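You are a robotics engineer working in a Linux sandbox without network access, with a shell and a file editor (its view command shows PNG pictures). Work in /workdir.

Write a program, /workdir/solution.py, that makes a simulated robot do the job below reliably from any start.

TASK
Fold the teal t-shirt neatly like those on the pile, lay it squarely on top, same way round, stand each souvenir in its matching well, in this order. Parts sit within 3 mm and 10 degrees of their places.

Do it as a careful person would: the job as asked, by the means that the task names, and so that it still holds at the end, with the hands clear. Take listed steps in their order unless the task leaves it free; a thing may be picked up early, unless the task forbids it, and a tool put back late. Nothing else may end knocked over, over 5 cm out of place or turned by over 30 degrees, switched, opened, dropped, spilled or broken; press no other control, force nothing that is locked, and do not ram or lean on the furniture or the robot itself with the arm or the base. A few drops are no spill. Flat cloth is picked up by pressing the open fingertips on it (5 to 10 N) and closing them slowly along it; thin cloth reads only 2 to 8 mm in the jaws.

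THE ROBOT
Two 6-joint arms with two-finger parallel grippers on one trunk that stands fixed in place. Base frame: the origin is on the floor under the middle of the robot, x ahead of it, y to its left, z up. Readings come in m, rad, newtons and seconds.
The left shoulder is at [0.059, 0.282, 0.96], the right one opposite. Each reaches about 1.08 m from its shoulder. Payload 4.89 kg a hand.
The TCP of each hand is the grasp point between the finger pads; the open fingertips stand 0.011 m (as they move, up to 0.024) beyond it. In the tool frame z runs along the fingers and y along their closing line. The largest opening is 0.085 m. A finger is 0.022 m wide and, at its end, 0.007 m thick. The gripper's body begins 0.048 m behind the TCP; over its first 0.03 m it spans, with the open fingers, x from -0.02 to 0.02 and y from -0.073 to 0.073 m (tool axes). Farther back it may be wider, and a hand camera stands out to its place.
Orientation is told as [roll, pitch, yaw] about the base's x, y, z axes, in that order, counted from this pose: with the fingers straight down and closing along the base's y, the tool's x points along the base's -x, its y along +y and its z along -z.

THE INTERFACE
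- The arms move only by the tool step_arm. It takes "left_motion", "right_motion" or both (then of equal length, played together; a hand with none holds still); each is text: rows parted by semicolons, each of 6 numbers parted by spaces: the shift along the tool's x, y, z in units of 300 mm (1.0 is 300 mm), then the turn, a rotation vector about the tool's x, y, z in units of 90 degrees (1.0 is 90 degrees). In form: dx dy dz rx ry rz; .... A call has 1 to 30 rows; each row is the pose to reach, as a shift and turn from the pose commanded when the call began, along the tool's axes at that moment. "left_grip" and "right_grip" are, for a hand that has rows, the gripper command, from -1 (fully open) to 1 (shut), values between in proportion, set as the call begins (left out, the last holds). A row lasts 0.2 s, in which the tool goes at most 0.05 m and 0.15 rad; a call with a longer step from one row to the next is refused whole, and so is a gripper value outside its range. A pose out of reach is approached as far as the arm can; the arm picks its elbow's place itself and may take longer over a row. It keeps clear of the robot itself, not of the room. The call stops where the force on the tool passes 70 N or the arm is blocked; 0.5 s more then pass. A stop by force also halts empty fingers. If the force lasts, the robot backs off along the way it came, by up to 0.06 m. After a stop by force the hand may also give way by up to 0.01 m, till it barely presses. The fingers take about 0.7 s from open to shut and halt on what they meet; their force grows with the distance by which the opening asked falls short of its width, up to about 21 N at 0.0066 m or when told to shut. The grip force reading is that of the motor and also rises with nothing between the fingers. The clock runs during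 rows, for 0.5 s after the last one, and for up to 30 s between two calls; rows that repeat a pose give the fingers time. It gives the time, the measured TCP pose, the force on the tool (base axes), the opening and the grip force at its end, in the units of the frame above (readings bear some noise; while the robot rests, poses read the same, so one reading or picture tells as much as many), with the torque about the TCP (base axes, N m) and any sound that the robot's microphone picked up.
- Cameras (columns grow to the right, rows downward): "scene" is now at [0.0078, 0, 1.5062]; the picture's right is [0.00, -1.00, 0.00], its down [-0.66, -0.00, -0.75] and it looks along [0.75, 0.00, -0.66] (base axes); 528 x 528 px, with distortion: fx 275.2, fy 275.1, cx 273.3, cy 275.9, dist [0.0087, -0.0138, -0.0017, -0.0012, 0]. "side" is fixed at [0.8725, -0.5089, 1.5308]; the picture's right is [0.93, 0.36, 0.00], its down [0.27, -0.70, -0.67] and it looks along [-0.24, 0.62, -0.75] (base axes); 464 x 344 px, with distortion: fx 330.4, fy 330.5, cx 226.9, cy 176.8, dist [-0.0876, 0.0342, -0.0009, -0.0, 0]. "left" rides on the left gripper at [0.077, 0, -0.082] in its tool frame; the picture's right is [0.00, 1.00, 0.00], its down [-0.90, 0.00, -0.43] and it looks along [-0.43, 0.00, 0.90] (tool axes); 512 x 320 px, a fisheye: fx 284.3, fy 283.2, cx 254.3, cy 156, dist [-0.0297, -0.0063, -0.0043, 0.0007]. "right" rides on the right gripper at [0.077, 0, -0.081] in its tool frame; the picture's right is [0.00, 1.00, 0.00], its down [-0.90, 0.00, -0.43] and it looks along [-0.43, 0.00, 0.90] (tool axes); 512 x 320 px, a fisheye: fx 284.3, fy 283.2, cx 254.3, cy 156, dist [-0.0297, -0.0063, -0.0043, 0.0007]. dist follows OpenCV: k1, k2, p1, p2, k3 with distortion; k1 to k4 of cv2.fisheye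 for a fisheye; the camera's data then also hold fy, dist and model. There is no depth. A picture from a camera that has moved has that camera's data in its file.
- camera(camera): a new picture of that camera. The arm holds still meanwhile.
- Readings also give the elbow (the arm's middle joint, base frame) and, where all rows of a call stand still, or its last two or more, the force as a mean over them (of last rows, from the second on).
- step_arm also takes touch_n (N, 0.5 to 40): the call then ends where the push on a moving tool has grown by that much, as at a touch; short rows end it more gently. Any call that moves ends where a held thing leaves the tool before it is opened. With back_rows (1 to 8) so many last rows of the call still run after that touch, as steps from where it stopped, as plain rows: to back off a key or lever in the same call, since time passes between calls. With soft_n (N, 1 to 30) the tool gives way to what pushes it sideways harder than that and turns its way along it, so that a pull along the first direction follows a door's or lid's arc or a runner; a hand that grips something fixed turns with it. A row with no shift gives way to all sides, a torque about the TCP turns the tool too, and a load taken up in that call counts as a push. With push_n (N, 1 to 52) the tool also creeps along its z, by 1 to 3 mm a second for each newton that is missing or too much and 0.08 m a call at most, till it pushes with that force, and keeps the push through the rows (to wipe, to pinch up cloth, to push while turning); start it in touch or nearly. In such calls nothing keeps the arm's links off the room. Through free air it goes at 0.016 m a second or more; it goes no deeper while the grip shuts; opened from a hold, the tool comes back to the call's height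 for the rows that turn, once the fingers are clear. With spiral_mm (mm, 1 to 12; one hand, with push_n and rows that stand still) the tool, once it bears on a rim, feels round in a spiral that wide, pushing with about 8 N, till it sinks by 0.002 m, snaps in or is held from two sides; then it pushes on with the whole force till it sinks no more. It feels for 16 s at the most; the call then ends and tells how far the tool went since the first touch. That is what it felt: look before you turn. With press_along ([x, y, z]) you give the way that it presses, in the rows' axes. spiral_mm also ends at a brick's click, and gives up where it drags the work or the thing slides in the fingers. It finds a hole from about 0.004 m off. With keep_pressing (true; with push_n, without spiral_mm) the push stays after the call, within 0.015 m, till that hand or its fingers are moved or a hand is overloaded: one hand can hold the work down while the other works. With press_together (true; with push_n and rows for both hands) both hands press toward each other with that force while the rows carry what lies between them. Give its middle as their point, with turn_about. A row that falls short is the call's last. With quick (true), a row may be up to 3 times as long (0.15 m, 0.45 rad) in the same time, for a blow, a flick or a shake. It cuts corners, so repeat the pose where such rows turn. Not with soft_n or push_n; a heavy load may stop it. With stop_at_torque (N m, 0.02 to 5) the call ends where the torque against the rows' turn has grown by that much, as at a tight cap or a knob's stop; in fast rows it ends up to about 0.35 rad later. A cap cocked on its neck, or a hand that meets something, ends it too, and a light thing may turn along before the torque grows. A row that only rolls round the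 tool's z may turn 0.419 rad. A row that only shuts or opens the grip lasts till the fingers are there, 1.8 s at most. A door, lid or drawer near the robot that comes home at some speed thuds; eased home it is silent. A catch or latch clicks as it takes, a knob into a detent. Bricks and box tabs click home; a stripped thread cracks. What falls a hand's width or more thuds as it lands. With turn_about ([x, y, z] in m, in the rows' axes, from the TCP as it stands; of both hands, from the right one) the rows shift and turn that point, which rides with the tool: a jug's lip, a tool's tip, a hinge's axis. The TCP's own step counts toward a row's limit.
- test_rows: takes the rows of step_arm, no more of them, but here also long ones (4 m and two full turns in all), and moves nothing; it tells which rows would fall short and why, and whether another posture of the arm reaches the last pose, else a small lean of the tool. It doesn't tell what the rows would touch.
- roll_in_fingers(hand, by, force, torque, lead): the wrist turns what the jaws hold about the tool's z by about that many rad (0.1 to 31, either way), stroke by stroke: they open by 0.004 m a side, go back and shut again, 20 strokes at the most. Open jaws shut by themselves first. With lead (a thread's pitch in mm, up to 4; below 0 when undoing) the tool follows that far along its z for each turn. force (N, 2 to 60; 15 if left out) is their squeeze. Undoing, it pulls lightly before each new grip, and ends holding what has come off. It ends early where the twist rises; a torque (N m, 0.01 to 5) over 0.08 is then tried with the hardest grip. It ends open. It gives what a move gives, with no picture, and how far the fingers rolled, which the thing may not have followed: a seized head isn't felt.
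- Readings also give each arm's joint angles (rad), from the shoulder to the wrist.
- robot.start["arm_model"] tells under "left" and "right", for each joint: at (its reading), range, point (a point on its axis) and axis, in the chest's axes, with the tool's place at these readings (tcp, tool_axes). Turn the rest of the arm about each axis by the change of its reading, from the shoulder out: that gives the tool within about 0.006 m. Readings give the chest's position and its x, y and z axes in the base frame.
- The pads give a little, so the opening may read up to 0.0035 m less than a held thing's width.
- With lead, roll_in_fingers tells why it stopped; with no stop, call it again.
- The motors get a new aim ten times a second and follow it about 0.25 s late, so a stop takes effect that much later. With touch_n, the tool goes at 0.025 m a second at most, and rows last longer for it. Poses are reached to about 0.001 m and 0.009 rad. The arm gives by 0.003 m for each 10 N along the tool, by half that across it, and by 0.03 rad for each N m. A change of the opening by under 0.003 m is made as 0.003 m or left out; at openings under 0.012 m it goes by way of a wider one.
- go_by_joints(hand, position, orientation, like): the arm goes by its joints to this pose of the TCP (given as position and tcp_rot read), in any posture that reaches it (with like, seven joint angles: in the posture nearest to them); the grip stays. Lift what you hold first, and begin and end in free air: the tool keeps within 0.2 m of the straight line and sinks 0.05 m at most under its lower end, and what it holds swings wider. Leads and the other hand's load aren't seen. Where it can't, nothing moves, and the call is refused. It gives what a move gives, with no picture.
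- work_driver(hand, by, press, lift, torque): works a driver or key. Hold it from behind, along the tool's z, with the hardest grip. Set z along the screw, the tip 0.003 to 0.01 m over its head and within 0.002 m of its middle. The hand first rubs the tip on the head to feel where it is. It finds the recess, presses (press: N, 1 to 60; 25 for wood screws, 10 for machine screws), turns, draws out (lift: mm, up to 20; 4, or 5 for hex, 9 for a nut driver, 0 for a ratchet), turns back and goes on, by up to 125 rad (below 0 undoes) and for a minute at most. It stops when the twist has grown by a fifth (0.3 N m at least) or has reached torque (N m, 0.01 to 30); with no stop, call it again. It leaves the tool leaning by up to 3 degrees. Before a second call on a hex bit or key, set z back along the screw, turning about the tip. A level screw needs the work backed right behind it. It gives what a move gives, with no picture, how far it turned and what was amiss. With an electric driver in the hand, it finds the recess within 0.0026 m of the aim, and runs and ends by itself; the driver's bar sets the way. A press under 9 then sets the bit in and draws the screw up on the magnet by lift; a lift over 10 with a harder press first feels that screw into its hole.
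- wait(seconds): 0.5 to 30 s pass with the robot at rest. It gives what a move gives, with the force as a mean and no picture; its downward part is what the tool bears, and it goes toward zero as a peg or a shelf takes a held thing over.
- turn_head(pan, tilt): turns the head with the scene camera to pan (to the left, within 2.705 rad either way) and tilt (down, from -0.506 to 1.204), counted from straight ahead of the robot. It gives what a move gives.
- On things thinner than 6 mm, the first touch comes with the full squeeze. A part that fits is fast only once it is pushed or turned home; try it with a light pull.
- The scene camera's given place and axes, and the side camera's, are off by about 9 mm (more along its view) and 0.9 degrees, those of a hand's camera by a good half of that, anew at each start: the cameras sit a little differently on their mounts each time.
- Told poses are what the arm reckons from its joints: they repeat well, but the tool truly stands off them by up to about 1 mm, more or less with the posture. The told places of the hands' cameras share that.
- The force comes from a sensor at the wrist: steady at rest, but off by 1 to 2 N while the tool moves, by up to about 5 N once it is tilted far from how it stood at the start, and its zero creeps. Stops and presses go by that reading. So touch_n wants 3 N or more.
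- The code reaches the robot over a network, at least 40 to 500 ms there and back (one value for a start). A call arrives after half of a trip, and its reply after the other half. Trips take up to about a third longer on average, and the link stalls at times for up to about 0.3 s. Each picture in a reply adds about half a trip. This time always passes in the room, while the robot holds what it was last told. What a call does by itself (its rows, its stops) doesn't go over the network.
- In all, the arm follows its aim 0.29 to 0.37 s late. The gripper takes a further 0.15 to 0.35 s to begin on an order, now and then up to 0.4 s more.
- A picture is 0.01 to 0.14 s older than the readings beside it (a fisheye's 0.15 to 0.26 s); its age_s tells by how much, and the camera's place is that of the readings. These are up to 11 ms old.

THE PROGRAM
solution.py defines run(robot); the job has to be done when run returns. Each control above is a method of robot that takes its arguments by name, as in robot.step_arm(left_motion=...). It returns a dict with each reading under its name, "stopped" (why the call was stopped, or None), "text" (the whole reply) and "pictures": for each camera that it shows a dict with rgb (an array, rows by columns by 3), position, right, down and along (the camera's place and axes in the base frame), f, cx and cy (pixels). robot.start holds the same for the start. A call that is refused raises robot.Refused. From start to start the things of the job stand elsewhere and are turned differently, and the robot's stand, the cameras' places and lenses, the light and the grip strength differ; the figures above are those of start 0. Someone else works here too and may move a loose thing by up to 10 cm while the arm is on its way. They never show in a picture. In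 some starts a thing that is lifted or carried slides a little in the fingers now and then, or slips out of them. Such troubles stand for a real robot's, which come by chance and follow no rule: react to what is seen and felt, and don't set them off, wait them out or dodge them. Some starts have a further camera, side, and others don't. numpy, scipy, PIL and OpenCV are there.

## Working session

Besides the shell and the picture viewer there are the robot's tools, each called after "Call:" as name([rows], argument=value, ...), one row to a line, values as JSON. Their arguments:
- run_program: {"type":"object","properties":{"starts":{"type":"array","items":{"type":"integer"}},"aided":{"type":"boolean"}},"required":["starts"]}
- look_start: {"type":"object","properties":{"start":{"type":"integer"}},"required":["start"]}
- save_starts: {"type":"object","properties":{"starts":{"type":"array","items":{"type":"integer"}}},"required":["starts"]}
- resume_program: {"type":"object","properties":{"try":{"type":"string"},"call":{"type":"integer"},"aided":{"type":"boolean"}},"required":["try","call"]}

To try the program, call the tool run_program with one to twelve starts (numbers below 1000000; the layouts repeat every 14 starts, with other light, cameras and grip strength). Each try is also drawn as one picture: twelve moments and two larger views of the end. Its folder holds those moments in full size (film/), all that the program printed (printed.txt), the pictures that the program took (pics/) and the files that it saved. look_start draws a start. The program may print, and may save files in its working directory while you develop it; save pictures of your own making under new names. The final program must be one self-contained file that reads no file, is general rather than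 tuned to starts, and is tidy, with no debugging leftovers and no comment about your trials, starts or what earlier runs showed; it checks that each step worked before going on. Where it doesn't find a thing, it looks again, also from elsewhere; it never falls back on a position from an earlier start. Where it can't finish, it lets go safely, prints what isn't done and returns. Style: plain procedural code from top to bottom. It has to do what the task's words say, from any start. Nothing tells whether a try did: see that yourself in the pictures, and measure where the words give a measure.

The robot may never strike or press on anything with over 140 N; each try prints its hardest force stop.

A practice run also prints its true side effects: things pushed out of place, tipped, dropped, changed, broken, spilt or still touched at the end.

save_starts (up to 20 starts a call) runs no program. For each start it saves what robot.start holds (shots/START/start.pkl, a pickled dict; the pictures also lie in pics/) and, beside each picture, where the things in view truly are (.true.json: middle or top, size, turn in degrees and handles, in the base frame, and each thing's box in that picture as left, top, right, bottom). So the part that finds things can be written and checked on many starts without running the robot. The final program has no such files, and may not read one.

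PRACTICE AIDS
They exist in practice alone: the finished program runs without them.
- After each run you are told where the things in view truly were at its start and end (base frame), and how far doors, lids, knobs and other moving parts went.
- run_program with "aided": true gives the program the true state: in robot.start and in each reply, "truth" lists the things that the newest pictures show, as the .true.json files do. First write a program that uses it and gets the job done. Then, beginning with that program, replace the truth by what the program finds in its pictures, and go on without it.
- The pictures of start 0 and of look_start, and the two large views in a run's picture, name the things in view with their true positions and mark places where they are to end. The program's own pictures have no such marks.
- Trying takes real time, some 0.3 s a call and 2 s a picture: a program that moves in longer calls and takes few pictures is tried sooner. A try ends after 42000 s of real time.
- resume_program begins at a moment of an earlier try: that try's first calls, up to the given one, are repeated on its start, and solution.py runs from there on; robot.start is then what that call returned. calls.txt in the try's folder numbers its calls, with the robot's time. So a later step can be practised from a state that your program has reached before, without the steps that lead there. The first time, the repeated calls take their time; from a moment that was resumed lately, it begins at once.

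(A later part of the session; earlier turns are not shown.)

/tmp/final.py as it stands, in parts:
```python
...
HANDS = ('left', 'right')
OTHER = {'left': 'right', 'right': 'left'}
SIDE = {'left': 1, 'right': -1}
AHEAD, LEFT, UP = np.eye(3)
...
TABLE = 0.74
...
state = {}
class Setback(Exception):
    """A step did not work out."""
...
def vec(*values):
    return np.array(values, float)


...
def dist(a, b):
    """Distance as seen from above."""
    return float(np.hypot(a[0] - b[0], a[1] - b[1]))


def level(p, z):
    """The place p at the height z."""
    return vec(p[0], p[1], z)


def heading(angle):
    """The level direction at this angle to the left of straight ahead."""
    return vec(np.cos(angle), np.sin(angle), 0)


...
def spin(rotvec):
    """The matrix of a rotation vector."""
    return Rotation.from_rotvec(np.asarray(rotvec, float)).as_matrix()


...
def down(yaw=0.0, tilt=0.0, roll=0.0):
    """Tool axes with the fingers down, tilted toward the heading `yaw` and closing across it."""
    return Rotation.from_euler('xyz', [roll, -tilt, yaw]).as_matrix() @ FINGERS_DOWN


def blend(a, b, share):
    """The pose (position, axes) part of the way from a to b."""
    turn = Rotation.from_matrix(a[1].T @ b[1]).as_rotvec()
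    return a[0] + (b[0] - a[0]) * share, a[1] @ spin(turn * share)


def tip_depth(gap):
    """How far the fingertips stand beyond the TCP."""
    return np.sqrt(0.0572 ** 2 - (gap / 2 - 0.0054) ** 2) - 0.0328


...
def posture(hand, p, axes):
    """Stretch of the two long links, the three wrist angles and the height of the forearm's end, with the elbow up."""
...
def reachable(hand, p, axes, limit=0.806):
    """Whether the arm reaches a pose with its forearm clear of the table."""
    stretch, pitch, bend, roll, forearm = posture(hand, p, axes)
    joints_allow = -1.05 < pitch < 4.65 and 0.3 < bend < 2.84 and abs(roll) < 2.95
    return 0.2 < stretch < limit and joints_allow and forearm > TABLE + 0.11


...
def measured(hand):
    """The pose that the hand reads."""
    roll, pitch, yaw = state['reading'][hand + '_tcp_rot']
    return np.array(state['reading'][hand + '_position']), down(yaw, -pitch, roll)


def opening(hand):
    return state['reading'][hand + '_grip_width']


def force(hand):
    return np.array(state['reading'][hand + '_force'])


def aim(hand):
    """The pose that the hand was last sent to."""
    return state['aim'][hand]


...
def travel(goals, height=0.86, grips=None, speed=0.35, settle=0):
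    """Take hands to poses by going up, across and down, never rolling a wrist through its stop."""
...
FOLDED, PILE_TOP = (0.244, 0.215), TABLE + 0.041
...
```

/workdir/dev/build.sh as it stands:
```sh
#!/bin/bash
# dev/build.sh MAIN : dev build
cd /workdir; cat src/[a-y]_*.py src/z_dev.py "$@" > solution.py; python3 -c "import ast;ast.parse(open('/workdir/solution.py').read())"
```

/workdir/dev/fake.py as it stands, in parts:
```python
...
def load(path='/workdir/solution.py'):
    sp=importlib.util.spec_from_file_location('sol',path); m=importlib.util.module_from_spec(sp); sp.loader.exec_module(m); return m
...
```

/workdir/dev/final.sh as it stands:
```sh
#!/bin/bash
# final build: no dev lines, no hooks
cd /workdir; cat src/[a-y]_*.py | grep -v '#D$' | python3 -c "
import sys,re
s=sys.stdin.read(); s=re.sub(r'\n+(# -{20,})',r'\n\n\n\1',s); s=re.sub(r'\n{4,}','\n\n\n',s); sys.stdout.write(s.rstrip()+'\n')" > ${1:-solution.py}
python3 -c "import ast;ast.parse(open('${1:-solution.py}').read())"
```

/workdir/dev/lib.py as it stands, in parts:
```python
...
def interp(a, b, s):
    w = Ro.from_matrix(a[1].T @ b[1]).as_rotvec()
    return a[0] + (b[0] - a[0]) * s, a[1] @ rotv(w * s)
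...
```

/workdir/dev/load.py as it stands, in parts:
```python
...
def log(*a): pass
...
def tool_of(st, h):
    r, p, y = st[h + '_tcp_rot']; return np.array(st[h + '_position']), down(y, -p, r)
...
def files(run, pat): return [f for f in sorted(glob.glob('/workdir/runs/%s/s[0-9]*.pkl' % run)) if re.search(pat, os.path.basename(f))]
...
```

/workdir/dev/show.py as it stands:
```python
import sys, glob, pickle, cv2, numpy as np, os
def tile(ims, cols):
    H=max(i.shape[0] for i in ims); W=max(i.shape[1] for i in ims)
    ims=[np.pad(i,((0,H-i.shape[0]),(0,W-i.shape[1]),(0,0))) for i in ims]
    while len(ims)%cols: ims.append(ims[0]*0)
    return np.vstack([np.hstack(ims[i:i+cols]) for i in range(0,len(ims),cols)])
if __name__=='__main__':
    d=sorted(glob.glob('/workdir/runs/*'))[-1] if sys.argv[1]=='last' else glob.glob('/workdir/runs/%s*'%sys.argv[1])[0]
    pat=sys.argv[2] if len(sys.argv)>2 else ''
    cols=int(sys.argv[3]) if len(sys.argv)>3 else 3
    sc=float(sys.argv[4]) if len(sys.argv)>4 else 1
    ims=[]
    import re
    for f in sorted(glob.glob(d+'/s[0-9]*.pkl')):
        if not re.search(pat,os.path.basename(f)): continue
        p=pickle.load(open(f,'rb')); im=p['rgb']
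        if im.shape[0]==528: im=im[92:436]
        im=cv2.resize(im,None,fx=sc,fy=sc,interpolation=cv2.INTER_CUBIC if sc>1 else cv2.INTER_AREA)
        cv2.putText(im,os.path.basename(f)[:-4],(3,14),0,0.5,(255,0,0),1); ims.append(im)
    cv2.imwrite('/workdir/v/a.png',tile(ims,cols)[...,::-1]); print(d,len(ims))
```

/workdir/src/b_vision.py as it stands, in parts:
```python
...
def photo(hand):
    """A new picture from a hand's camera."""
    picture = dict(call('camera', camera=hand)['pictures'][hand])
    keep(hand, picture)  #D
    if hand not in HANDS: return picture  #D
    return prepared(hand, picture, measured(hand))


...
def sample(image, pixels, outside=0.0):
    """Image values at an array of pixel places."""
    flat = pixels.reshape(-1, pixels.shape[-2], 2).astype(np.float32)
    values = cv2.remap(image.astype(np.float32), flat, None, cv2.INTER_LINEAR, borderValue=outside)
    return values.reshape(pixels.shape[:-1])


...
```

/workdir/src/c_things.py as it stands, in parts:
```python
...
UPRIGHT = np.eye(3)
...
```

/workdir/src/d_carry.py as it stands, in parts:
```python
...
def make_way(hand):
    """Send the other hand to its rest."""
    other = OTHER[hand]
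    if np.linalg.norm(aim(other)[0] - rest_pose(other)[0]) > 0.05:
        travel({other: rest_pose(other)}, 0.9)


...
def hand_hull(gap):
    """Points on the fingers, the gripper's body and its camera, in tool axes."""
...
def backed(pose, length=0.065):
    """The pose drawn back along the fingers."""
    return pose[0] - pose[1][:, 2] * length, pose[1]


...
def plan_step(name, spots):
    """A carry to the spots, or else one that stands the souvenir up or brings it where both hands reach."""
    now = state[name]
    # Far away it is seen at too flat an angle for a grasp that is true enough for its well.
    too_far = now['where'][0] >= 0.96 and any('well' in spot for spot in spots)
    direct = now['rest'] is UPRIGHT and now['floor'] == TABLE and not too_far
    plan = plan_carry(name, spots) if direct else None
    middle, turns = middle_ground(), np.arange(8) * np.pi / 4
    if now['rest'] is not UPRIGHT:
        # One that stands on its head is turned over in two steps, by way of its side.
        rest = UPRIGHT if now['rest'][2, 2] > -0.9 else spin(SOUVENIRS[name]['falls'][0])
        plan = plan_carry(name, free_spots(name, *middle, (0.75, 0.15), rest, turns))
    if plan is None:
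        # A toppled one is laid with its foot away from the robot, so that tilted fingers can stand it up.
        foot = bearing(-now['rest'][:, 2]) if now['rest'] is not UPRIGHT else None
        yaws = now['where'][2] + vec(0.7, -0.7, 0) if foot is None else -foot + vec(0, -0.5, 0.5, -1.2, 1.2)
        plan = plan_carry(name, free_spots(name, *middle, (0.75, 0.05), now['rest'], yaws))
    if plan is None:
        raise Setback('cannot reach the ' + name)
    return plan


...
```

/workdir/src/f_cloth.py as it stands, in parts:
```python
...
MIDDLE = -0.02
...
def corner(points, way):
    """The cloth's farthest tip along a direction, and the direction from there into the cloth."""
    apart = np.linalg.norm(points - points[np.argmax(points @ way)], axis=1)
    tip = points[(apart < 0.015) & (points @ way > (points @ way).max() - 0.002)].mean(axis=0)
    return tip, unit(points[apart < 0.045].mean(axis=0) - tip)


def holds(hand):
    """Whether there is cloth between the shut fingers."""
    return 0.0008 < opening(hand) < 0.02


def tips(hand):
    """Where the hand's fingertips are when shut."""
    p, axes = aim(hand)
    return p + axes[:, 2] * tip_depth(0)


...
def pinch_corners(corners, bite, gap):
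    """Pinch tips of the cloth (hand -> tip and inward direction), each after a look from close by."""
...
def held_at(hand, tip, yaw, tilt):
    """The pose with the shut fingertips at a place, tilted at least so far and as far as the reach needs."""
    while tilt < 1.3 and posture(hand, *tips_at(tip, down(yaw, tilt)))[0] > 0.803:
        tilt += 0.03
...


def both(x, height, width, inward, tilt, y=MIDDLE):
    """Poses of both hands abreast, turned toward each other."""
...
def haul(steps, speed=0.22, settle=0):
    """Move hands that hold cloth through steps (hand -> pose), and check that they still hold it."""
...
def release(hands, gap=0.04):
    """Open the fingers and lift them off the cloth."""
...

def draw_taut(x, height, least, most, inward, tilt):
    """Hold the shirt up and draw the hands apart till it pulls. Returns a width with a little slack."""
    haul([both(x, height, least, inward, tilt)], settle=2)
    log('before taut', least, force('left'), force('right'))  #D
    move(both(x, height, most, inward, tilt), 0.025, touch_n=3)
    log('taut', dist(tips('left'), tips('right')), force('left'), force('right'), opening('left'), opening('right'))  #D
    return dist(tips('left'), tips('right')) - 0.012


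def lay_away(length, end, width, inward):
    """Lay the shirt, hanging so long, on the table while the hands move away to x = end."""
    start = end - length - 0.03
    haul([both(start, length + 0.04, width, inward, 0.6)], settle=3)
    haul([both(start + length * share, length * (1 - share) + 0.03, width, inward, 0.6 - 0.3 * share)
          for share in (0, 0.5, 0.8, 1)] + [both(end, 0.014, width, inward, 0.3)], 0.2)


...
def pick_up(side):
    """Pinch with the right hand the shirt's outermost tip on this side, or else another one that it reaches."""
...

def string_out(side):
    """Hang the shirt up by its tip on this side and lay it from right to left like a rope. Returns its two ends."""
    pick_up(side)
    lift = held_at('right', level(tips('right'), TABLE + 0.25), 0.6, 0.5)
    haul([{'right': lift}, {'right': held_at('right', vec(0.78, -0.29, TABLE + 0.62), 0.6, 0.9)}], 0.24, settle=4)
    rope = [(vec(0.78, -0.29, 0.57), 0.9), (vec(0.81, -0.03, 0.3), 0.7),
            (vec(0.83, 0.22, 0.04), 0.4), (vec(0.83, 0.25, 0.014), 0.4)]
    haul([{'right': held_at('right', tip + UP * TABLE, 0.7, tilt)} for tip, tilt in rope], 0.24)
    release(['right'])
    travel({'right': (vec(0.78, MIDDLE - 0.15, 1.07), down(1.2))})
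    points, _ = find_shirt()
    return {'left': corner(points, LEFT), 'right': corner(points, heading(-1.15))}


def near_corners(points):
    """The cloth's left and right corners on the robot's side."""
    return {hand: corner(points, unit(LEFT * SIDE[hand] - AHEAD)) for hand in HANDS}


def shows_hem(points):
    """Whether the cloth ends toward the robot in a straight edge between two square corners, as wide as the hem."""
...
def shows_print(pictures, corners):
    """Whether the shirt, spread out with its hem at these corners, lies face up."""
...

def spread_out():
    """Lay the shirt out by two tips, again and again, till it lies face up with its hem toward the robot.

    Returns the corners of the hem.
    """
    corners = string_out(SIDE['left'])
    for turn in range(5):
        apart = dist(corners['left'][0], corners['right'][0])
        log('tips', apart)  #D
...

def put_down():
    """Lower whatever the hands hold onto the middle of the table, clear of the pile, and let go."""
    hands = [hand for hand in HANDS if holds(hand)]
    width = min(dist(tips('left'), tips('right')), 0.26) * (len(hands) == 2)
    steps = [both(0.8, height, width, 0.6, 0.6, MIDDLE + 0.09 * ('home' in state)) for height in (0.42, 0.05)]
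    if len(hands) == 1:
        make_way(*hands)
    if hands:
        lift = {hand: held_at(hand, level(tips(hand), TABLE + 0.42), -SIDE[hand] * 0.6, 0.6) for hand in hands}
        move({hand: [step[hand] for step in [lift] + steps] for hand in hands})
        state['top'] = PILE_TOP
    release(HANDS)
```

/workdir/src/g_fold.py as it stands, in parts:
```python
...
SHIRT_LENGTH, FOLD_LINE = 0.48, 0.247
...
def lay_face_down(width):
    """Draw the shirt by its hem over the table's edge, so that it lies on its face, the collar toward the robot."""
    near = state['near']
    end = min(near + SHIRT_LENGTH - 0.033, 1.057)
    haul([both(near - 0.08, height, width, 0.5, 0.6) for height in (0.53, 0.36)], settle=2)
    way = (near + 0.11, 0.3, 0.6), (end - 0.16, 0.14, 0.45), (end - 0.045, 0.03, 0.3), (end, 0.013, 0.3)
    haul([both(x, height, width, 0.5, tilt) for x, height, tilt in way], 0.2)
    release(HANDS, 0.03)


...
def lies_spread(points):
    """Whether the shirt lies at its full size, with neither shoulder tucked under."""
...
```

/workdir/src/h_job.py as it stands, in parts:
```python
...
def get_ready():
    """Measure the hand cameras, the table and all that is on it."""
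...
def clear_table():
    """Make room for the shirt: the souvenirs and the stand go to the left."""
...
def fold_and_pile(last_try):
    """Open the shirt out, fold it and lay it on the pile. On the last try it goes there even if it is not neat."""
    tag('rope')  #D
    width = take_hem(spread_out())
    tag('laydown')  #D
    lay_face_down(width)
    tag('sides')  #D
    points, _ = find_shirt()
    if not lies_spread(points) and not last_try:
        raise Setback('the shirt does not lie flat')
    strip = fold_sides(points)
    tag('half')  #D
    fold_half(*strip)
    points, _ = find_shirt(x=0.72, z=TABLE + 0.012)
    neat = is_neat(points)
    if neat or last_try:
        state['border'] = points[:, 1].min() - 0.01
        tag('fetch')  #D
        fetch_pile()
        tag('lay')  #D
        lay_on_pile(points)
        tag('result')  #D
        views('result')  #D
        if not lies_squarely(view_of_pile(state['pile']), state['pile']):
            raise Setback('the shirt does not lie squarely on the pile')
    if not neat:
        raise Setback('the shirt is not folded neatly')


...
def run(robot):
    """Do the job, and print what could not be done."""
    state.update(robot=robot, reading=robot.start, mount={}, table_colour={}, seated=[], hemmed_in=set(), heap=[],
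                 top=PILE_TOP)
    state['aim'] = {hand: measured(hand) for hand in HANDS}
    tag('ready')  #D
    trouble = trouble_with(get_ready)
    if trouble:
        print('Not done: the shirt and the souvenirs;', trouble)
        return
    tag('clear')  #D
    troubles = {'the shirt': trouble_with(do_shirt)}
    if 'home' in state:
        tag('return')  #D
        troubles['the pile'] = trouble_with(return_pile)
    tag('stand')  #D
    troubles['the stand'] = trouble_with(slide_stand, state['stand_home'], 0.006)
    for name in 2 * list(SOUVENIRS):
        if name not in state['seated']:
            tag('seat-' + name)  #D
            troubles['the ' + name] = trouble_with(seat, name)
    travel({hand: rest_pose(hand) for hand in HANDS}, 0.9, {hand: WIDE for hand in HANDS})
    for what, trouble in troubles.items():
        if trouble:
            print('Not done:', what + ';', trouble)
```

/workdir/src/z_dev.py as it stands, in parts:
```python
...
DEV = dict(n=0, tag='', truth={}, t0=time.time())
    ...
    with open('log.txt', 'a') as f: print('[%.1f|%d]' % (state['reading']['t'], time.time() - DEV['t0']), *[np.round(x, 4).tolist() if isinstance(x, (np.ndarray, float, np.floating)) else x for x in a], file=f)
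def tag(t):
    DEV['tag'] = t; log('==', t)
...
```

```bash
cd /workdir
cat > dev/main_x81.py <<'E'

_move, _grip = move, grip
def spy(what):
    if DEV.get('spy'):
        photo('scene'); t = DEV['truth'].get('cube'); h = DEV['spy']
        print(what, 't %.1f' % state['reading']['t'], 'cube', t['centre'], t.get('yaw'), t.get('tilt'), 'tips', np.round(measured(h)[0] + measured(h)[1][:, 2] * tip_depth(min(opening(h), 0.085)), 4), 'open', opening(h), force(h))
def move(*a, **k):
    r = _move(*a, **k); spy('move'); return r
def grip(*a, **k):
    r = _grip(*a, **k); spy('grip'); return r
_take = take
class Done(Exception): pass
def take(name, plan):
    if name == 'cube': DEV['spy'] = plan['hand']
    r = _take(name, plan)
    if name == 'cube':
        if r is not None: move({plan['hand']: backed(r, 0.05)})
        raise Done()
    return r
E
bash dev/build.sh dev/main_x81.py
```

```text
(no output)
```

Call:
run_program(starts=[81,67], aided=true)

```text
start 81: the program crashed; ended at 44 s after 35 calls; force stops 0; side effects: od cube is still touched; picture: runs/033_start81/film.png
truly, at the start (base frame, m): teal t-shirt middle [0.748, -0.418, 0.766], its own corners (two of the hem, then the upper outer ends) [[0.689, -0.425, 0.746], [0.727, -0.387, 0.742], [0.749, -0.453, 0.741], [0.787, -0.277, 0.747]], the middle of its top edge [0.798, -0.392, 0.742], 21% lying open; souvenir stand middle [0.858, -0.077, 0.747], turned 115.0 degrees; white souvenir pawn middle [0.664, 0.009, 0.762], turned -45.0 degrees; yellow souvenir cube middle [1.024, 0.005, 0.752], turned -155.0 degrees; red souvenir house middle [0.732, -0.113, 0.758], turned -95.0 degrees; purple souvenir tower middle [0.612, -0.113, 0.767], turned -46.0 degrees; orange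 souvenir vase middle [0.806, 0.099, 0.763], turned 23.0 degrees
truly, at the end (base frame, m): teal t-shirt middle [0.748, -0.418, 0.766], its own corners (two of the hem, then the upper outer ends) [[0.689, -0.425, 0.746], [0.727, -0.387, 0.742], [0.749, -0.453, 0.741], [0.787, -0.277, 0.747]], the middle of its top edge [0.798, -0.392, 0.742], 21% lying open; souvenir stand middle [0.858, -0.077, 0.747], turned 115.0 degrees; white souvenir pawn middle [0.664, 0.009, 0.762], turned -45.0 degrees; yellow souvenir cube middle [0.994, -0.009, 0.79], turned -155.0 degrees; red souvenir house middle [0.654, 0.345, 0.758], turned -96.0 degrees; purple souvenir tower middle [0.612, -0.113, 0.767], turned -46.0 degrees; orange souvenir vase middle [0.806, 0.099, 0.763], turned 23.0 degrees
move t 32.7 cube [1.024, 0.005, 0.752] -155.0 0 tips [ 0.5498 -0.4196  1.0201] open 0.0853 [ 0.  -0.3 -0.2]
move t 36.3 cube [1.024, 0.005, 0.752] -155.0 0 tips [ 0.9862 -0.0087  0.8112] open 0.0397 [ 0.1  1.4 -0.7]
move t 37.8 cube [1.024, 0.005, 0.752] -155.0 0 tips [ 1.0016 -0.0063  0.7907] open 0.0397 [ 0.1  1.6 -0.9]
move t 40.4 cube [1.024, 0.005, 0.752] -155.0 0 tips [1.025  0.0046 0.7601] open 0.0397 [ 0.1  1.4 -1.2]
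grip t 42.4 cube [1.025, 0.004, 0.753] -155.0 0 tips [1.0266 0.0049 0.7591] open 0.0248 [-0.1  1.4 -1.3]
move t 43.9 cube [0.994, -0.009, 0.79] -155.0 0 tips [ 0.9963 -0.0086  0.7964] open 0.0248 [ 0.1  1.5 -1.4]
Traceback (most recent call last):
  File "solution.py", line 1865, in run
    troubles = {'the shirt': trouble_with(do_shirt)}
                             ~~~~~~~~~~~~^^^^^^^^^^
  File "solution.py", line 1829, in trouble_with
    step(*arguments)
    ~~~~^^^^^^^^^^^^
  File "solution.py", line 1841, in do_shirt
    clear_table()
    ~~~~~~~~~~~^^
  File "solution.py", line 1792, in clear_table
    clear_lane(goal, 0.29)
    ~~~~~~~~~~^^^^^^^^^^^^
  File "solution.py", line 1131, in clear_lane
    carry(name, sorted(spots, key=lambda spot: drawback(spot['where'], roll))[:12])
    ~~~~~^^^^^^^^^^^^^^^^^^^^^^^^^^^^^^^^^^^^^^^^^^^^^^^^^^^^^^^^^^^^^^^^^^^^^^^^^^
  File "solution.py", line 1010, in carry
    pick = take(name, plan)
  File "solution.py", line 1946, in take
    raise Done()
<run_path>.Done

start 67: the program crashed; ended at 39 s after 33 calls; force stops 0; side effects: none; picture: runs/033_start67/film.png
truly, at the start (base frame, m): teal t-shirt middle [0.748, -0.418, 0.766], its own corners (two of the hem, then the upper outer ends) [[0.689, -0.425, 0.746], [0.727, -0.387, 0.742], [0.749, -0.453, 0.741], [0.787, -0.277, 0.747]], the middle of its top edge [0.798, -0.392, 0.742], 21% lying open; souvenir stand middle [0.858, -0.077, 0.747], turned 115.0 degrees; white souvenir pawn middle [0.664, 0.009, 0.762], turned -45.0 degrees; yellow souvenir cube middle [1.024, 0.005, 0.752], turned -155.0 degrees; red souvenir house middle [0.732, -0.113, 0.758], turned -95.0 degrees; purple souvenir tower middle [0.612, -0.113, 0.767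], turned -46.0 degrees; orange souvenir vase middle [0.806, 0.099, 0.763], turned 23.0 degrees
truly, at the end (base frame, m): teal t-shirt middle [0.748, -0.418, 0.766], its own corners (two of the hem, then the upper outer ends) [[0.689, -0.425, 0.746], [0.727, -0.387, 0.742], [0.749, -0.453, 0.741], [0.787, -0.277, 0.747]], the middle of its top edge [0.798, -0.392, 0.742], 21% lying open; souvenir stand middle [0.858, -0.077, 0.747], turned 115.0 degrees; white souvenir pawn middle [0.664, 0.009, 0.762], turned -45.0 degrees; yellow souvenir cube middle [1.024, 0.005, 0.752], turned -155.0 degrees; red souvenir house middle [0.657, 0.345, 0.758], turned -96.0 degrees; purple souvenir tower middle [0.612, -0.113, 0.767], turned -46.0 degrees; orange souvenir vase middle [0.806, 0.099, 0.763], turned 23.0 degrees
move t 32.6 cube [1.024, 0.005, 0.752] -155.0 0 tips [0.9922 0.0507 0.8037] open 0.0388 [-1.6 -0.9 -0.4]
move t 33.9 cube [1.024, 0.005, 0.752] -155.0 0 tips [1.0108 0.034  0.7877] open 0.0388 [-1.7 -0.7 -0.8]
move t 36.3 cube [1.024, 0.005, 0.752] -155.0 0 tips [1.02   0.0092 0.7635] open 0.0388 [-1.5 -0.4 -0.4]
grip t 37.6 cube [1.024, 0.005, 0.752] -155.0 0 tips [1.0201 0.0093 0.7638] open 0.0388 [-1.3 -0.6 -0.7]
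move t 39.2 cube [1.024, 0.005, 0.752] -155.0 0 tips [1.0007 0.0539 0.8064] open 0.0388 [-1.  -0.6 -1.1]
Traceback (most recent call last):
  File "solution.py", line 1865, in run
    troubles = {'the shirt': trouble_with(do_shirt)}
                             ~~~~~~~~~~~~^^^^^^^^^^
  File "solution.py", line 1829, in trouble_with
    step(*arguments)
    ~~~~^^^^^^^^^^^^
  File "solution.py", line 1841, in do_shirt
    clear_table()
    ~~~~~~~~~~~^^
  File "solution.py", line 1792, in clear_table
    clear_lane(goal, 0.29)
    ~~~~~~~~~~^^^^^^^^^^^^
  File "solution.py", line 1131, in clear_lane
    carry(name, sorted(spots, key=lambda spot: drawback(spot['where'], roll))[:12])
    ~~~~~^^^^^^^^^^^^^^^^^^^^^^^^^^^^^^^^^^^^^^^^^^^^^^^^^^^^^^^^^^^^^^^^^^^^^^^^^^
  File "solution.py", line 1010, in carry
    pick = take(name, plan)
  File "solution.py", line 1946, in take
    raise Done()
<run_path>.Done
```

```bash
cd /workdir; tail -12 runs/033_start67/log.txt | cut -c1-330; echo; grep -E "plan|took" runs/033_start81/log.txt | cut -c1-200; python3 - <<'E'
exec(open('/workdir/dev/load.py').read())
for run in ('033_start81','033_start67'):
    for f in files(run,'scene')[-5:]:
        s=pickle.load(open(f,'rb'))['state']
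        for h in HANDS:
            if s[h+'_position'][0]>0.9: print(run,h,np.round(posture(h,*tool_of(s,h)),3),np.round(s[h+'_joint angles'],3), 'true stretch %.4f'%np.sqrt(0.425**2+0.392**2+2*0.425*0.392*np.cos(s[h+'_joint angles'][3])),s[h+'_tcp_rot'])
E
```

```text
[9.6|13]   see pawn [0.6624, 0.0091, 0.0265] err [-1.6, 0.1] -43.5 tilt 0 misfit 0.34 
[9.6|13]   see tower [0.6101, -0.1125, 0.8059] err [-1.9, 0.5] 2.2 tilt 0 misfit 0.84 
[11.8|16]   see stand [0.854, -0.076, 2.0167] err [-4.0, 1.0] 0.6 tilt 0
[11.8|16] == clear
[11.8|16] plan house left 1.4094 tilt [0, 0] [0.655, 0.345, 1.464] False
[13.9|20]   see house [0.7308, -0.1132, 1.4944] err [-1.2, -0.2] 0.6 tilt 0 misfit 0.25 
[19.2|25] took house 0.0361 [-0.3, -0.2, 0.2]
[26.0|37]    !! False stopped in row 4 (left hand): the force on the tool changed by as much as was asked; the c []
[29.1|42]   see house [0.6559, 0.3449, 1.4659] err [-1.1, -0.1] -0.0 tilt 0 misfit 0.36 
[29.1|42] plan cube left -0.085 tilt [49, 49] [0.715, 0.33, 0.4675] False
[32.6|47]   see cube [1.0231, 0.0052, 0.4053] err [-0.9, 0.2] -1.8 tilt 0 misfit 0.56 
[36.3|51]    !! False  ['left hand out of reach, approached as far as the arm can: row 8 (row 8: joint 3 at its end (1 is at the shoulder); short by 0.004 m and 0.0 rad)']

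[12.6|17] plan house left 1.4094 tilt [0, 0] [0.655, 0.345, 1.4757] False
[20.6|26] took house 0.036 [-0.1, -0.5, 1.0]
[30.6|42] plan cube right 0.6777 tilt [41, 41] [0.735, 0.045, 1.1339] False
[42.4|57] took cube 0.0248 [-0.1, 1.4, -1.3]
033_start81 right [ 0.752  2.721  1.447 -0.133  0.945] [ 0.253  1.208  0.     0.803  2.721  1.447 -0.133] true stretch 0.7521 [0.008, -0.721, 0.429]
033_start81 right [ 0.769  2.693  1.46  -0.133  0.924] [ 0.255  1.286  0.     0.693  2.691  1.459 -0.134] true stretch 0.7685 [-0.005, -0.721, 0.431]
033_start81 right [ 0.797  2.602  1.463 -0.129  0.893] [ 0.26   1.44   0.     0.447  2.602  1.463 -0.129] true stretch 0.7967 [-0.005, -0.721, 0.431]
033_start81 right [ 0.797  2.598  1.463 -0.129  0.893] [ 0.26   1.443  0.     0.442  2.599  1.463 -0.129] true stretch 0.7972 [-0.005, -0.721, 0.431]
033_start81 right [ 0.761  2.71   1.459 -0.134  0.931] [ 0.253  1.253  0.     0.742  2.71   1.457 -0.134] true stretch 0.7615 [-0.005, -0.721, 0.431]
033_start67 left [0.768 2.502 0.864 2.303 0.928] [0.066 1.279 0.    0.696 2.499 0.864 2.3  ] true stretch 0.7681 [0.003, 0.853, 2.039]
033_start67 left [0.799 2.334 0.843 2.245 0.916] [0.079 1.424 0.    0.422 2.33  0.841 2.243] true stretch 0.7989 [0.003, 0.85, 1.979]
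033_start67 left [0.816 2.201 0.855 2.276 0.89 ] [0.105 1.634 0.    0.049 2.189 0.853 2.274] true stretch 0.8168 [0.003, 0.85, 1.979]
033_start67 left [0.817 2.193 0.852 2.274 0.89 ] [0.105 1.634 0.    0.051 2.189 0.853 2.274] true stretch 0.8167 [0.004, 0.852, 1.978]
033_start67 left [0.783 2.377 0.831 2.219 0.935] [0.056 1.323 0.    0.583 2.375 0.831 2.218] true stretch 0.7826 [0.002, 0.852, 1.978]
```

```bash
cd /workdir; python3 - <<'E'
import re
def sub(path, old, new):
    s=open(path).read(); assert s.count(old)==1,(path,old[:50],s.count(old)); open(path,'w').write(s.replace(old,new))
sub('src/d_carry.py','''    # Far away it is seen at too flat an angle for a grasp that is true enough for its well.
    too_far = now['where'][0] >= 0.96 and any('well' in spot for spot in spots)
    direct = now['rest'] is UPRIGHT and now['floor'] == TABLE and not too_far
''','''    # Far away it takes the better placed hand, and is seen too flatly for a grasp that is true enough for its well.
    direct = now['rest'] is UPRIGHT and now['floor'] == TABLE and now['where'][0] < 0.96
''')
s=open('src/f_cloth.py').read()
a=s.index('def draw_taut'); b=s.index('def lay_away')
s=s[:a]+'''def draw_taut(x, height, widths, inward, tilt):
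    """Hold the shirt up and draw the hands apart through these widths till it pulls. Returns a width just short of that."""
    pulls = []
    for width in widths:
        haul([both(x, height, width, inward, tilt)], settle=2)
        pulls.append((force('right')[1] - force('left')[1]) / 2)
        log('taut', width, pulls[-1] - pulls[0], opening('left'), opening('right'))  #D
        if pulls[-1] > pulls[0] + 0.9:
            return width - 0.006
    return widths[-1]


'''+s[b:]
a=s.index('def string_out'); b=s.index('def near_corners')
s=s[:a]+'''def string_out(hand, side):
    """Hang the shirt up by the tip that a hand holds and lay it like a rope toward one side. Returns its two ends."""
    if holds(OTHER[hand]):
        release([OTHER[hand]])
    make_way(hand)
    (start, end), inward = (-0.29, 0.25) if side == 'left' else (0.22, -0.29), -SIDE[hand]
    lift = held_at(hand, level(tips(hand), max(tips(hand)[2], TABLE + 0.25)), inward * 0.6, 0.5)
    haul([{hand: lift}, {hand: held_at(hand, vec(0.78, start, TABLE + 0.62), inward * 0.6, 0.9)}], 0.24, settle=4)
    way = (0.78, 0, 0.57, 0.9), (0.81, 0.48, 0.3, 0.7), (0.83, 0.945, 0.04, 0.4), (0.83, 1, 0.014, 0.4)
    haul([{hand: held_at(hand, vec(x, start + (end - start) * share, TABLE + height), inward * 0.7, tilt)}
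          for x, share, height, tilt in way], 0.24)
    release([hand])
    travel({hand: (vec(0.78, MIDDLE - inward * 0.15, 1.07), down(inward * 1.2))})
    points, _ = find_shirt()
    state['loose_end'] = OTHER[side]
    return {side: corner(points, LEFT * SIDE[side]), OTHER[side]: corner(points, heading(-SIDE[side] * 1.15))}


def rope_ends():
    """String the shirt out by a tip that is still held, best by the last rope's loose end, or else by its leftmost one."""
    for hand in (state['loose_end'], OTHER[state['loose_end']]):
        if holds(hand):
            return string_out(hand, hand)
    pick_up(SIDE['left'])
    return string_out('right', 'left')


'''+s[b:]
a=s.index('def spread_out'); b=s.index('def put_down')
s=s[:a]+'''def spread_out(corners):
    """Lay the shirt out by two tips, again and again, till it lies face up with its hem toward the robot.

    Returns the corners of the hem.
    """
    for turn in range(8):
        apart = dist(corners['left'][0], corners['right'][0])
        log('tips', apart)  #D
        pinch_corners(corners, 0.009, 0.034)
        width = draw_taut(0.78, 0.39, np.arange(min(apart, 0.53) - 0.03, 0.55, 0.02), 1.0, 0.5)
        hook('hung')  #D
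        if width < 0.39:
            corners = rope_ends()
            continue
        DEV['tag'] = 'spread'  #D
        length = np.interp(width, (0.42, 0.47), (0.38, 0.35))
        lay_away(length, state['near'] + length + 0.06, width, 0.6)
        release(HANDS)
        points, pictures = find_shirt()
        corners = near_corners(points)
        if not shows_hem(points):
            # The next tips are a near corner and the tip across from it or, in turn, the two outermost ones.
            nearer = max(HANDS, key=lambda hand: (corners[hand][0] - LEFT * MIDDLE) @ (LEFT * SIDE[hand] - AHEAD))
            corners.update({hand: corner(points, LEFT * SIDE[hand])
                            for hand in HANDS if hand != nearer or turn % 2})
        elif shows_print(pictures, corners):
            return corners
        else:
            # Strung out by its other sleeve, it comes to lie the other way up.
            pick_up(SIDE['right'])
            corners = string_out('right', 'left')
    raise Setback('the shirt stays tangled')


def take_hem(corners):
    """Hold the shirt up by the corners of its hem. Returns how far apart the hands are."""
    apart = dist(corners['left'][0], corners['right'][0])
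    DEV['tag'] = 'hem'; log('hem apart', apart)  #D
    pinch_corners(corners, V['bite'], 0.03)
    haul([both(0.76, 0.25, apart - 0.035, 0.7, 0.4)])
    return draw_taut(0.7, 0.53, apart + np.arange(-0.035, 0.02, 0.012), 0.7, 0.7)


'''+s[b:]
open('src/f_cloth.py','w').write(s)
sub('src/g_fold.py','''    near = state['near']
    end = min(near + SHIRT_LENGTH - 0.033, 1.057)
    haul([both(near - 0.08, height, width, 0.5, 0.6) for height in (0.53, 0.36)], settle=2)
    way = (near + 0.11, 0.3, 0.6), (end - 0.16, 0.14, 0.45), (end - 0.045, 0.03, 0.3), (end, 0.013, 0.3)
    haul([both(x, height, width, 0.5, tilt) for x, height, tilt in way], 0.2)
    release(HANDS, 0.03)
''','''    def step(x, height, tilt):
        return {hand: (p, axes @ spin(UP * SIDE[hand] * V['twist']))
                for hand, (p, axes) in both(x, height, width, 0.5, tilt).items()}

    near = state['near']
    end = min(near + SHIRT_LENGTH - 0.033, 1.057)
    haul([step(near - 0.08, height, 0.6) for height in (0.53, 0.36)], settle=2)
    hook('over the edge')  #D
    way = (near + 0.11, 0.3, 0.6), (end - 0.16, 0.14, 0.45), (end - 0.045, 0.03, 0.3), (end, V['low'], 0.3)
    haul([step(*place) for place in way], 0.2)
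    hook('laid')  #D
    release(HANDS, 0.03)
''')
sub('src/h_job.py',"    width = take_hem(spread_out())\n","    width = take_hem(spread_out(rope_ends()))\n")
sub('src/h_job.py',"                 top=PILE_TOP)","                 top=PILE_TOP, loose_end='right')")
sub('src/z_dev.py',"def tag(t):","V = dict(bite=0.005, twist=0.0, low=0.013)\ndef hook(what): pass\ndef tag(t):")
E
cat > dev/main_hem.py <<'E'

import random
class Done(Exception): pass
def hook(what):
    if what == 'hung' and DEV.pop('slip', None):
        h = random.choice(HANDS); log('FORCED SLIP', h); print('slip', h); DEV['t_slip'] = state['reading']['t']
        grip({h: 0.04}, 2); move({h: backed(aim(h), 0.05)}); grip({h: 0.0}, 2)
        raise Setback('the shirt slipped out')
    if what in ('over the edge', 'laid'):
        old = DEV['tag']; DEV['tag'] = old + '-' + what[:4]
        for c in ('left', 'right', 'scene'): photo(c)
        log(what, force('left'), force('right'), opening('left'), opening('right'), tips('left'), tips('right'), DEV['truth'].get('t-shirt', {}).get('own_corners'))
        DEV['tag'] = old
_find_shirt = find_shirt
def find_shirt(*a, **k):
    r = _find_shirt(*a, **k)
    if state['reading']['t'] > DEV.get('t_slip', 1e9) + 135: raise Done('time')
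    return r
def sleeves(points): return {hand: corner(points, LEFT * SIDE[hand]) for hand in HANDS}
def run(robot):
    state.update(robot=robot, reading=robot.start, mount={}, table_colour={}, seated=[], hemmed_in=set(), heap=[], top=PILE_TOP, loose_end='right')
    state['aim'] = {hand: measured(hand) for hand in HANDS}
    try:
        tag('ready'); get_ready(); tag('clear'); clear_table()
        twists, bites = random.sample([0.0, 1.7], 2), random.sample([0.005, 0.001], 2)
        corners, k = None, 0
        for attempt in range(6):
            try:
                tag('rope')
                DEV['slip'] = k == 2 and 't_slip' not in DEV
                hem = spread_out(corners or rope_ends()); corners = None
                if k == 2: print('recovered after %.0f s' % (state['reading']['t'] - DEV['t_slip'])); break
                V.update(twist=twists[k], bite=bites[k], low=0.018 if twists[k] else 0.013); log('VARIANT', V); k += 1
                width = take_hem(hem); tag('laydown'); lay_face_down(width); tag('sides')
                points, _ = find_shirt(); lies_spread(points); corners = sleeves(points)
            except Setback as e:
                log('TROUBLE', traceback.format_exc()); print(DEV['tag'], k, e); corners = None
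    except Exception as e:
        log(traceback.format_exc()); print('END', DEV['tag'], repr(e))
    print('t', state['reading']['t'])
E
bash dev/build.sh dev/main_hem.py; python3 - <<'E'
exec(open('/workdir/dev/load.py').read())
# kinematic checks of the new paths
for hand,side in product(HANDS,HANDS):
    (start,end),inward=(-0.29,0.25) if side=='left' else (0.22,-0.29),-SIDE[hand]
    way=[(0.78,0,0.62,0.9),(0.78,0,0.57,0.9),(0.81,0.48,0.3,0.7),(0.83,0.945,0.04,0.4),(0.83,1,0.014,0.4)]
    P=[held_at(hand,vec(x,start+(end-start)*s,TABLE+h),inward*0.7,t) for x,s,h,t in way]
    print(hand,side,[reachable(hand,*p,0.81) for p in P],[round(float(np.arccos(-p[1][2,2])),2) for p in P],max(posture(hand,*blend(a,b,0.5))[0] for a,b in zip(P,P[1:])).round(3))
for near in (0.572,0.62):
    end=min(near+0.447,1.057)
    for x,h,t in [(near-0.08,0.53,0.6),(near-0.08,0.36,0.6),(near+0.11,0.3,0.6),(end-0.16,0.14,0.45),(end,0.018,0.3)]:
        for hand,(p,axes) in both(x,h,0.33,0.5,t).items():
            A=axes@spin(UP*SIDE[hand]*1.7); hull=p+hand_hull(0.03)@A.T
            print(hand,round(x,2),reachable(hand,p,A,0.81),np.round(posture(hand,p,A),2),'tip dir',A[:,0].round(2),'low',round(hull[:,2].min()-TABLE,4))
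E
```

```text
left left [np.True_, np.True_, np.True_, np.True_, np.True_] [1.32, 1.17, 0.7, 0.4, 0.4] 0.804
left right [np.True_, np.True_, np.True_, np.True_, np.True_] [0.9, 0.9, 0.7, 0.52, 0.64] 0.799
right left [np.True_, np.True_, np.True_, np.True_, np.True_] [0.9, 0.9, 0.7, 0.4, 0.46] 0.799
right right [np.True_, np.True_, np.True_, np.True_, np.True_] [1.08, 0.93, 0.7, 0.4, 0.4] 0.8
left 0.49 True [ 0.54  1.97  1.41 -1.94  1.43] tip dir [0.57 0.82 0.07] low 0.5171
right 0.49 True [ 0.53  1.93  1.35 -2.04  1.44] tip dir [ 0.57 -0.82  0.07] low 0.5171
left 0.49 True [ 0.4   2.41  1.41 -1.94  1.26] tip dir [0.57 0.82 0.07] low 0.3471
right 0.49 True [ 0.38  2.36  1.35 -2.04  1.27] tip dir [ 0.57 -0.82  0.07] low 0.3471
left 0.68 True [ 0.49  2.59  1.37 -2.    1.21] tip dir [0.57 0.82 0.07] low 0.2871
right 0.68 True [ 0.48  2.58  1.33 -2.07  1.21] tip dir [ 0.57 -0.82  0.07] low 0.2871
left 0.86 True [ 0.64  2.51  1.41 -2.04  1.08] tip dir [0.58 0.81 0.06] low 0.1302
right 0.86 True [ 0.63  2.52  1.39 -2.1   1.08] tip dir [ 0.58 -0.81  0.06] low 0.1302
left 1.02 True [ 0.8   2.09  1.44 -2.07  0.97] tip dir [0.58 0.81 0.05] low 0.0102
right 1.02 True [ 0.8   2.07  1.43 -2.11  0.98] tip dir [ 0.58 -0.81  0.04] low 0.0108
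left 0.54 True [ 0.56  1.99  1.4  -1.96  1.44] tip dir [0.57 0.82 0.07] low 0.5171
right 0.54 True [ 0.55  1.96  1.34 -2.05  1.44] tip dir [ 0.57 -0.82  0.07] low 0.5171
left 0.54 True [ 0.43  2.44  1.4  -1.96  1.27] tip dir [0.57 0.82 0.07] low 0.3471
right 0.54 True [ 0.41  2.4   1.34 -2.05  1.27] tip dir [ 0.57 -0.82  0.07] low 0.3471
left 0.73 True [ 0.53  2.56  1.36 -2.01  1.21] tip dir [0.57 0.82 0.07] low 0.2871
right 0.73 True [ 0.52  2.56  1.32 -2.08  1.21] tip dir [ 0.57 -0.82  0.07] low 0.2871
left 0.9 True [ 0.67  2.44  1.41 -2.05  1.08] tip dir [0.58 0.81 0.06] low 0.1302
right 0.9 True [ 0.66  2.45  1.39 -2.1   1.08] tip dir [ 0.58 -0.81  0.06] low 0.1302
left 1.06 True [ 0.8   2.35  1.35 -2.06  0.93] tip dir [0.57 0.82 0.07] low 0.0057
right 1.06 True [ 0.8   2.26  1.35 -2.1   0.95] tip dir [ 0.57 -0.82  0.06] low 0.0069
```

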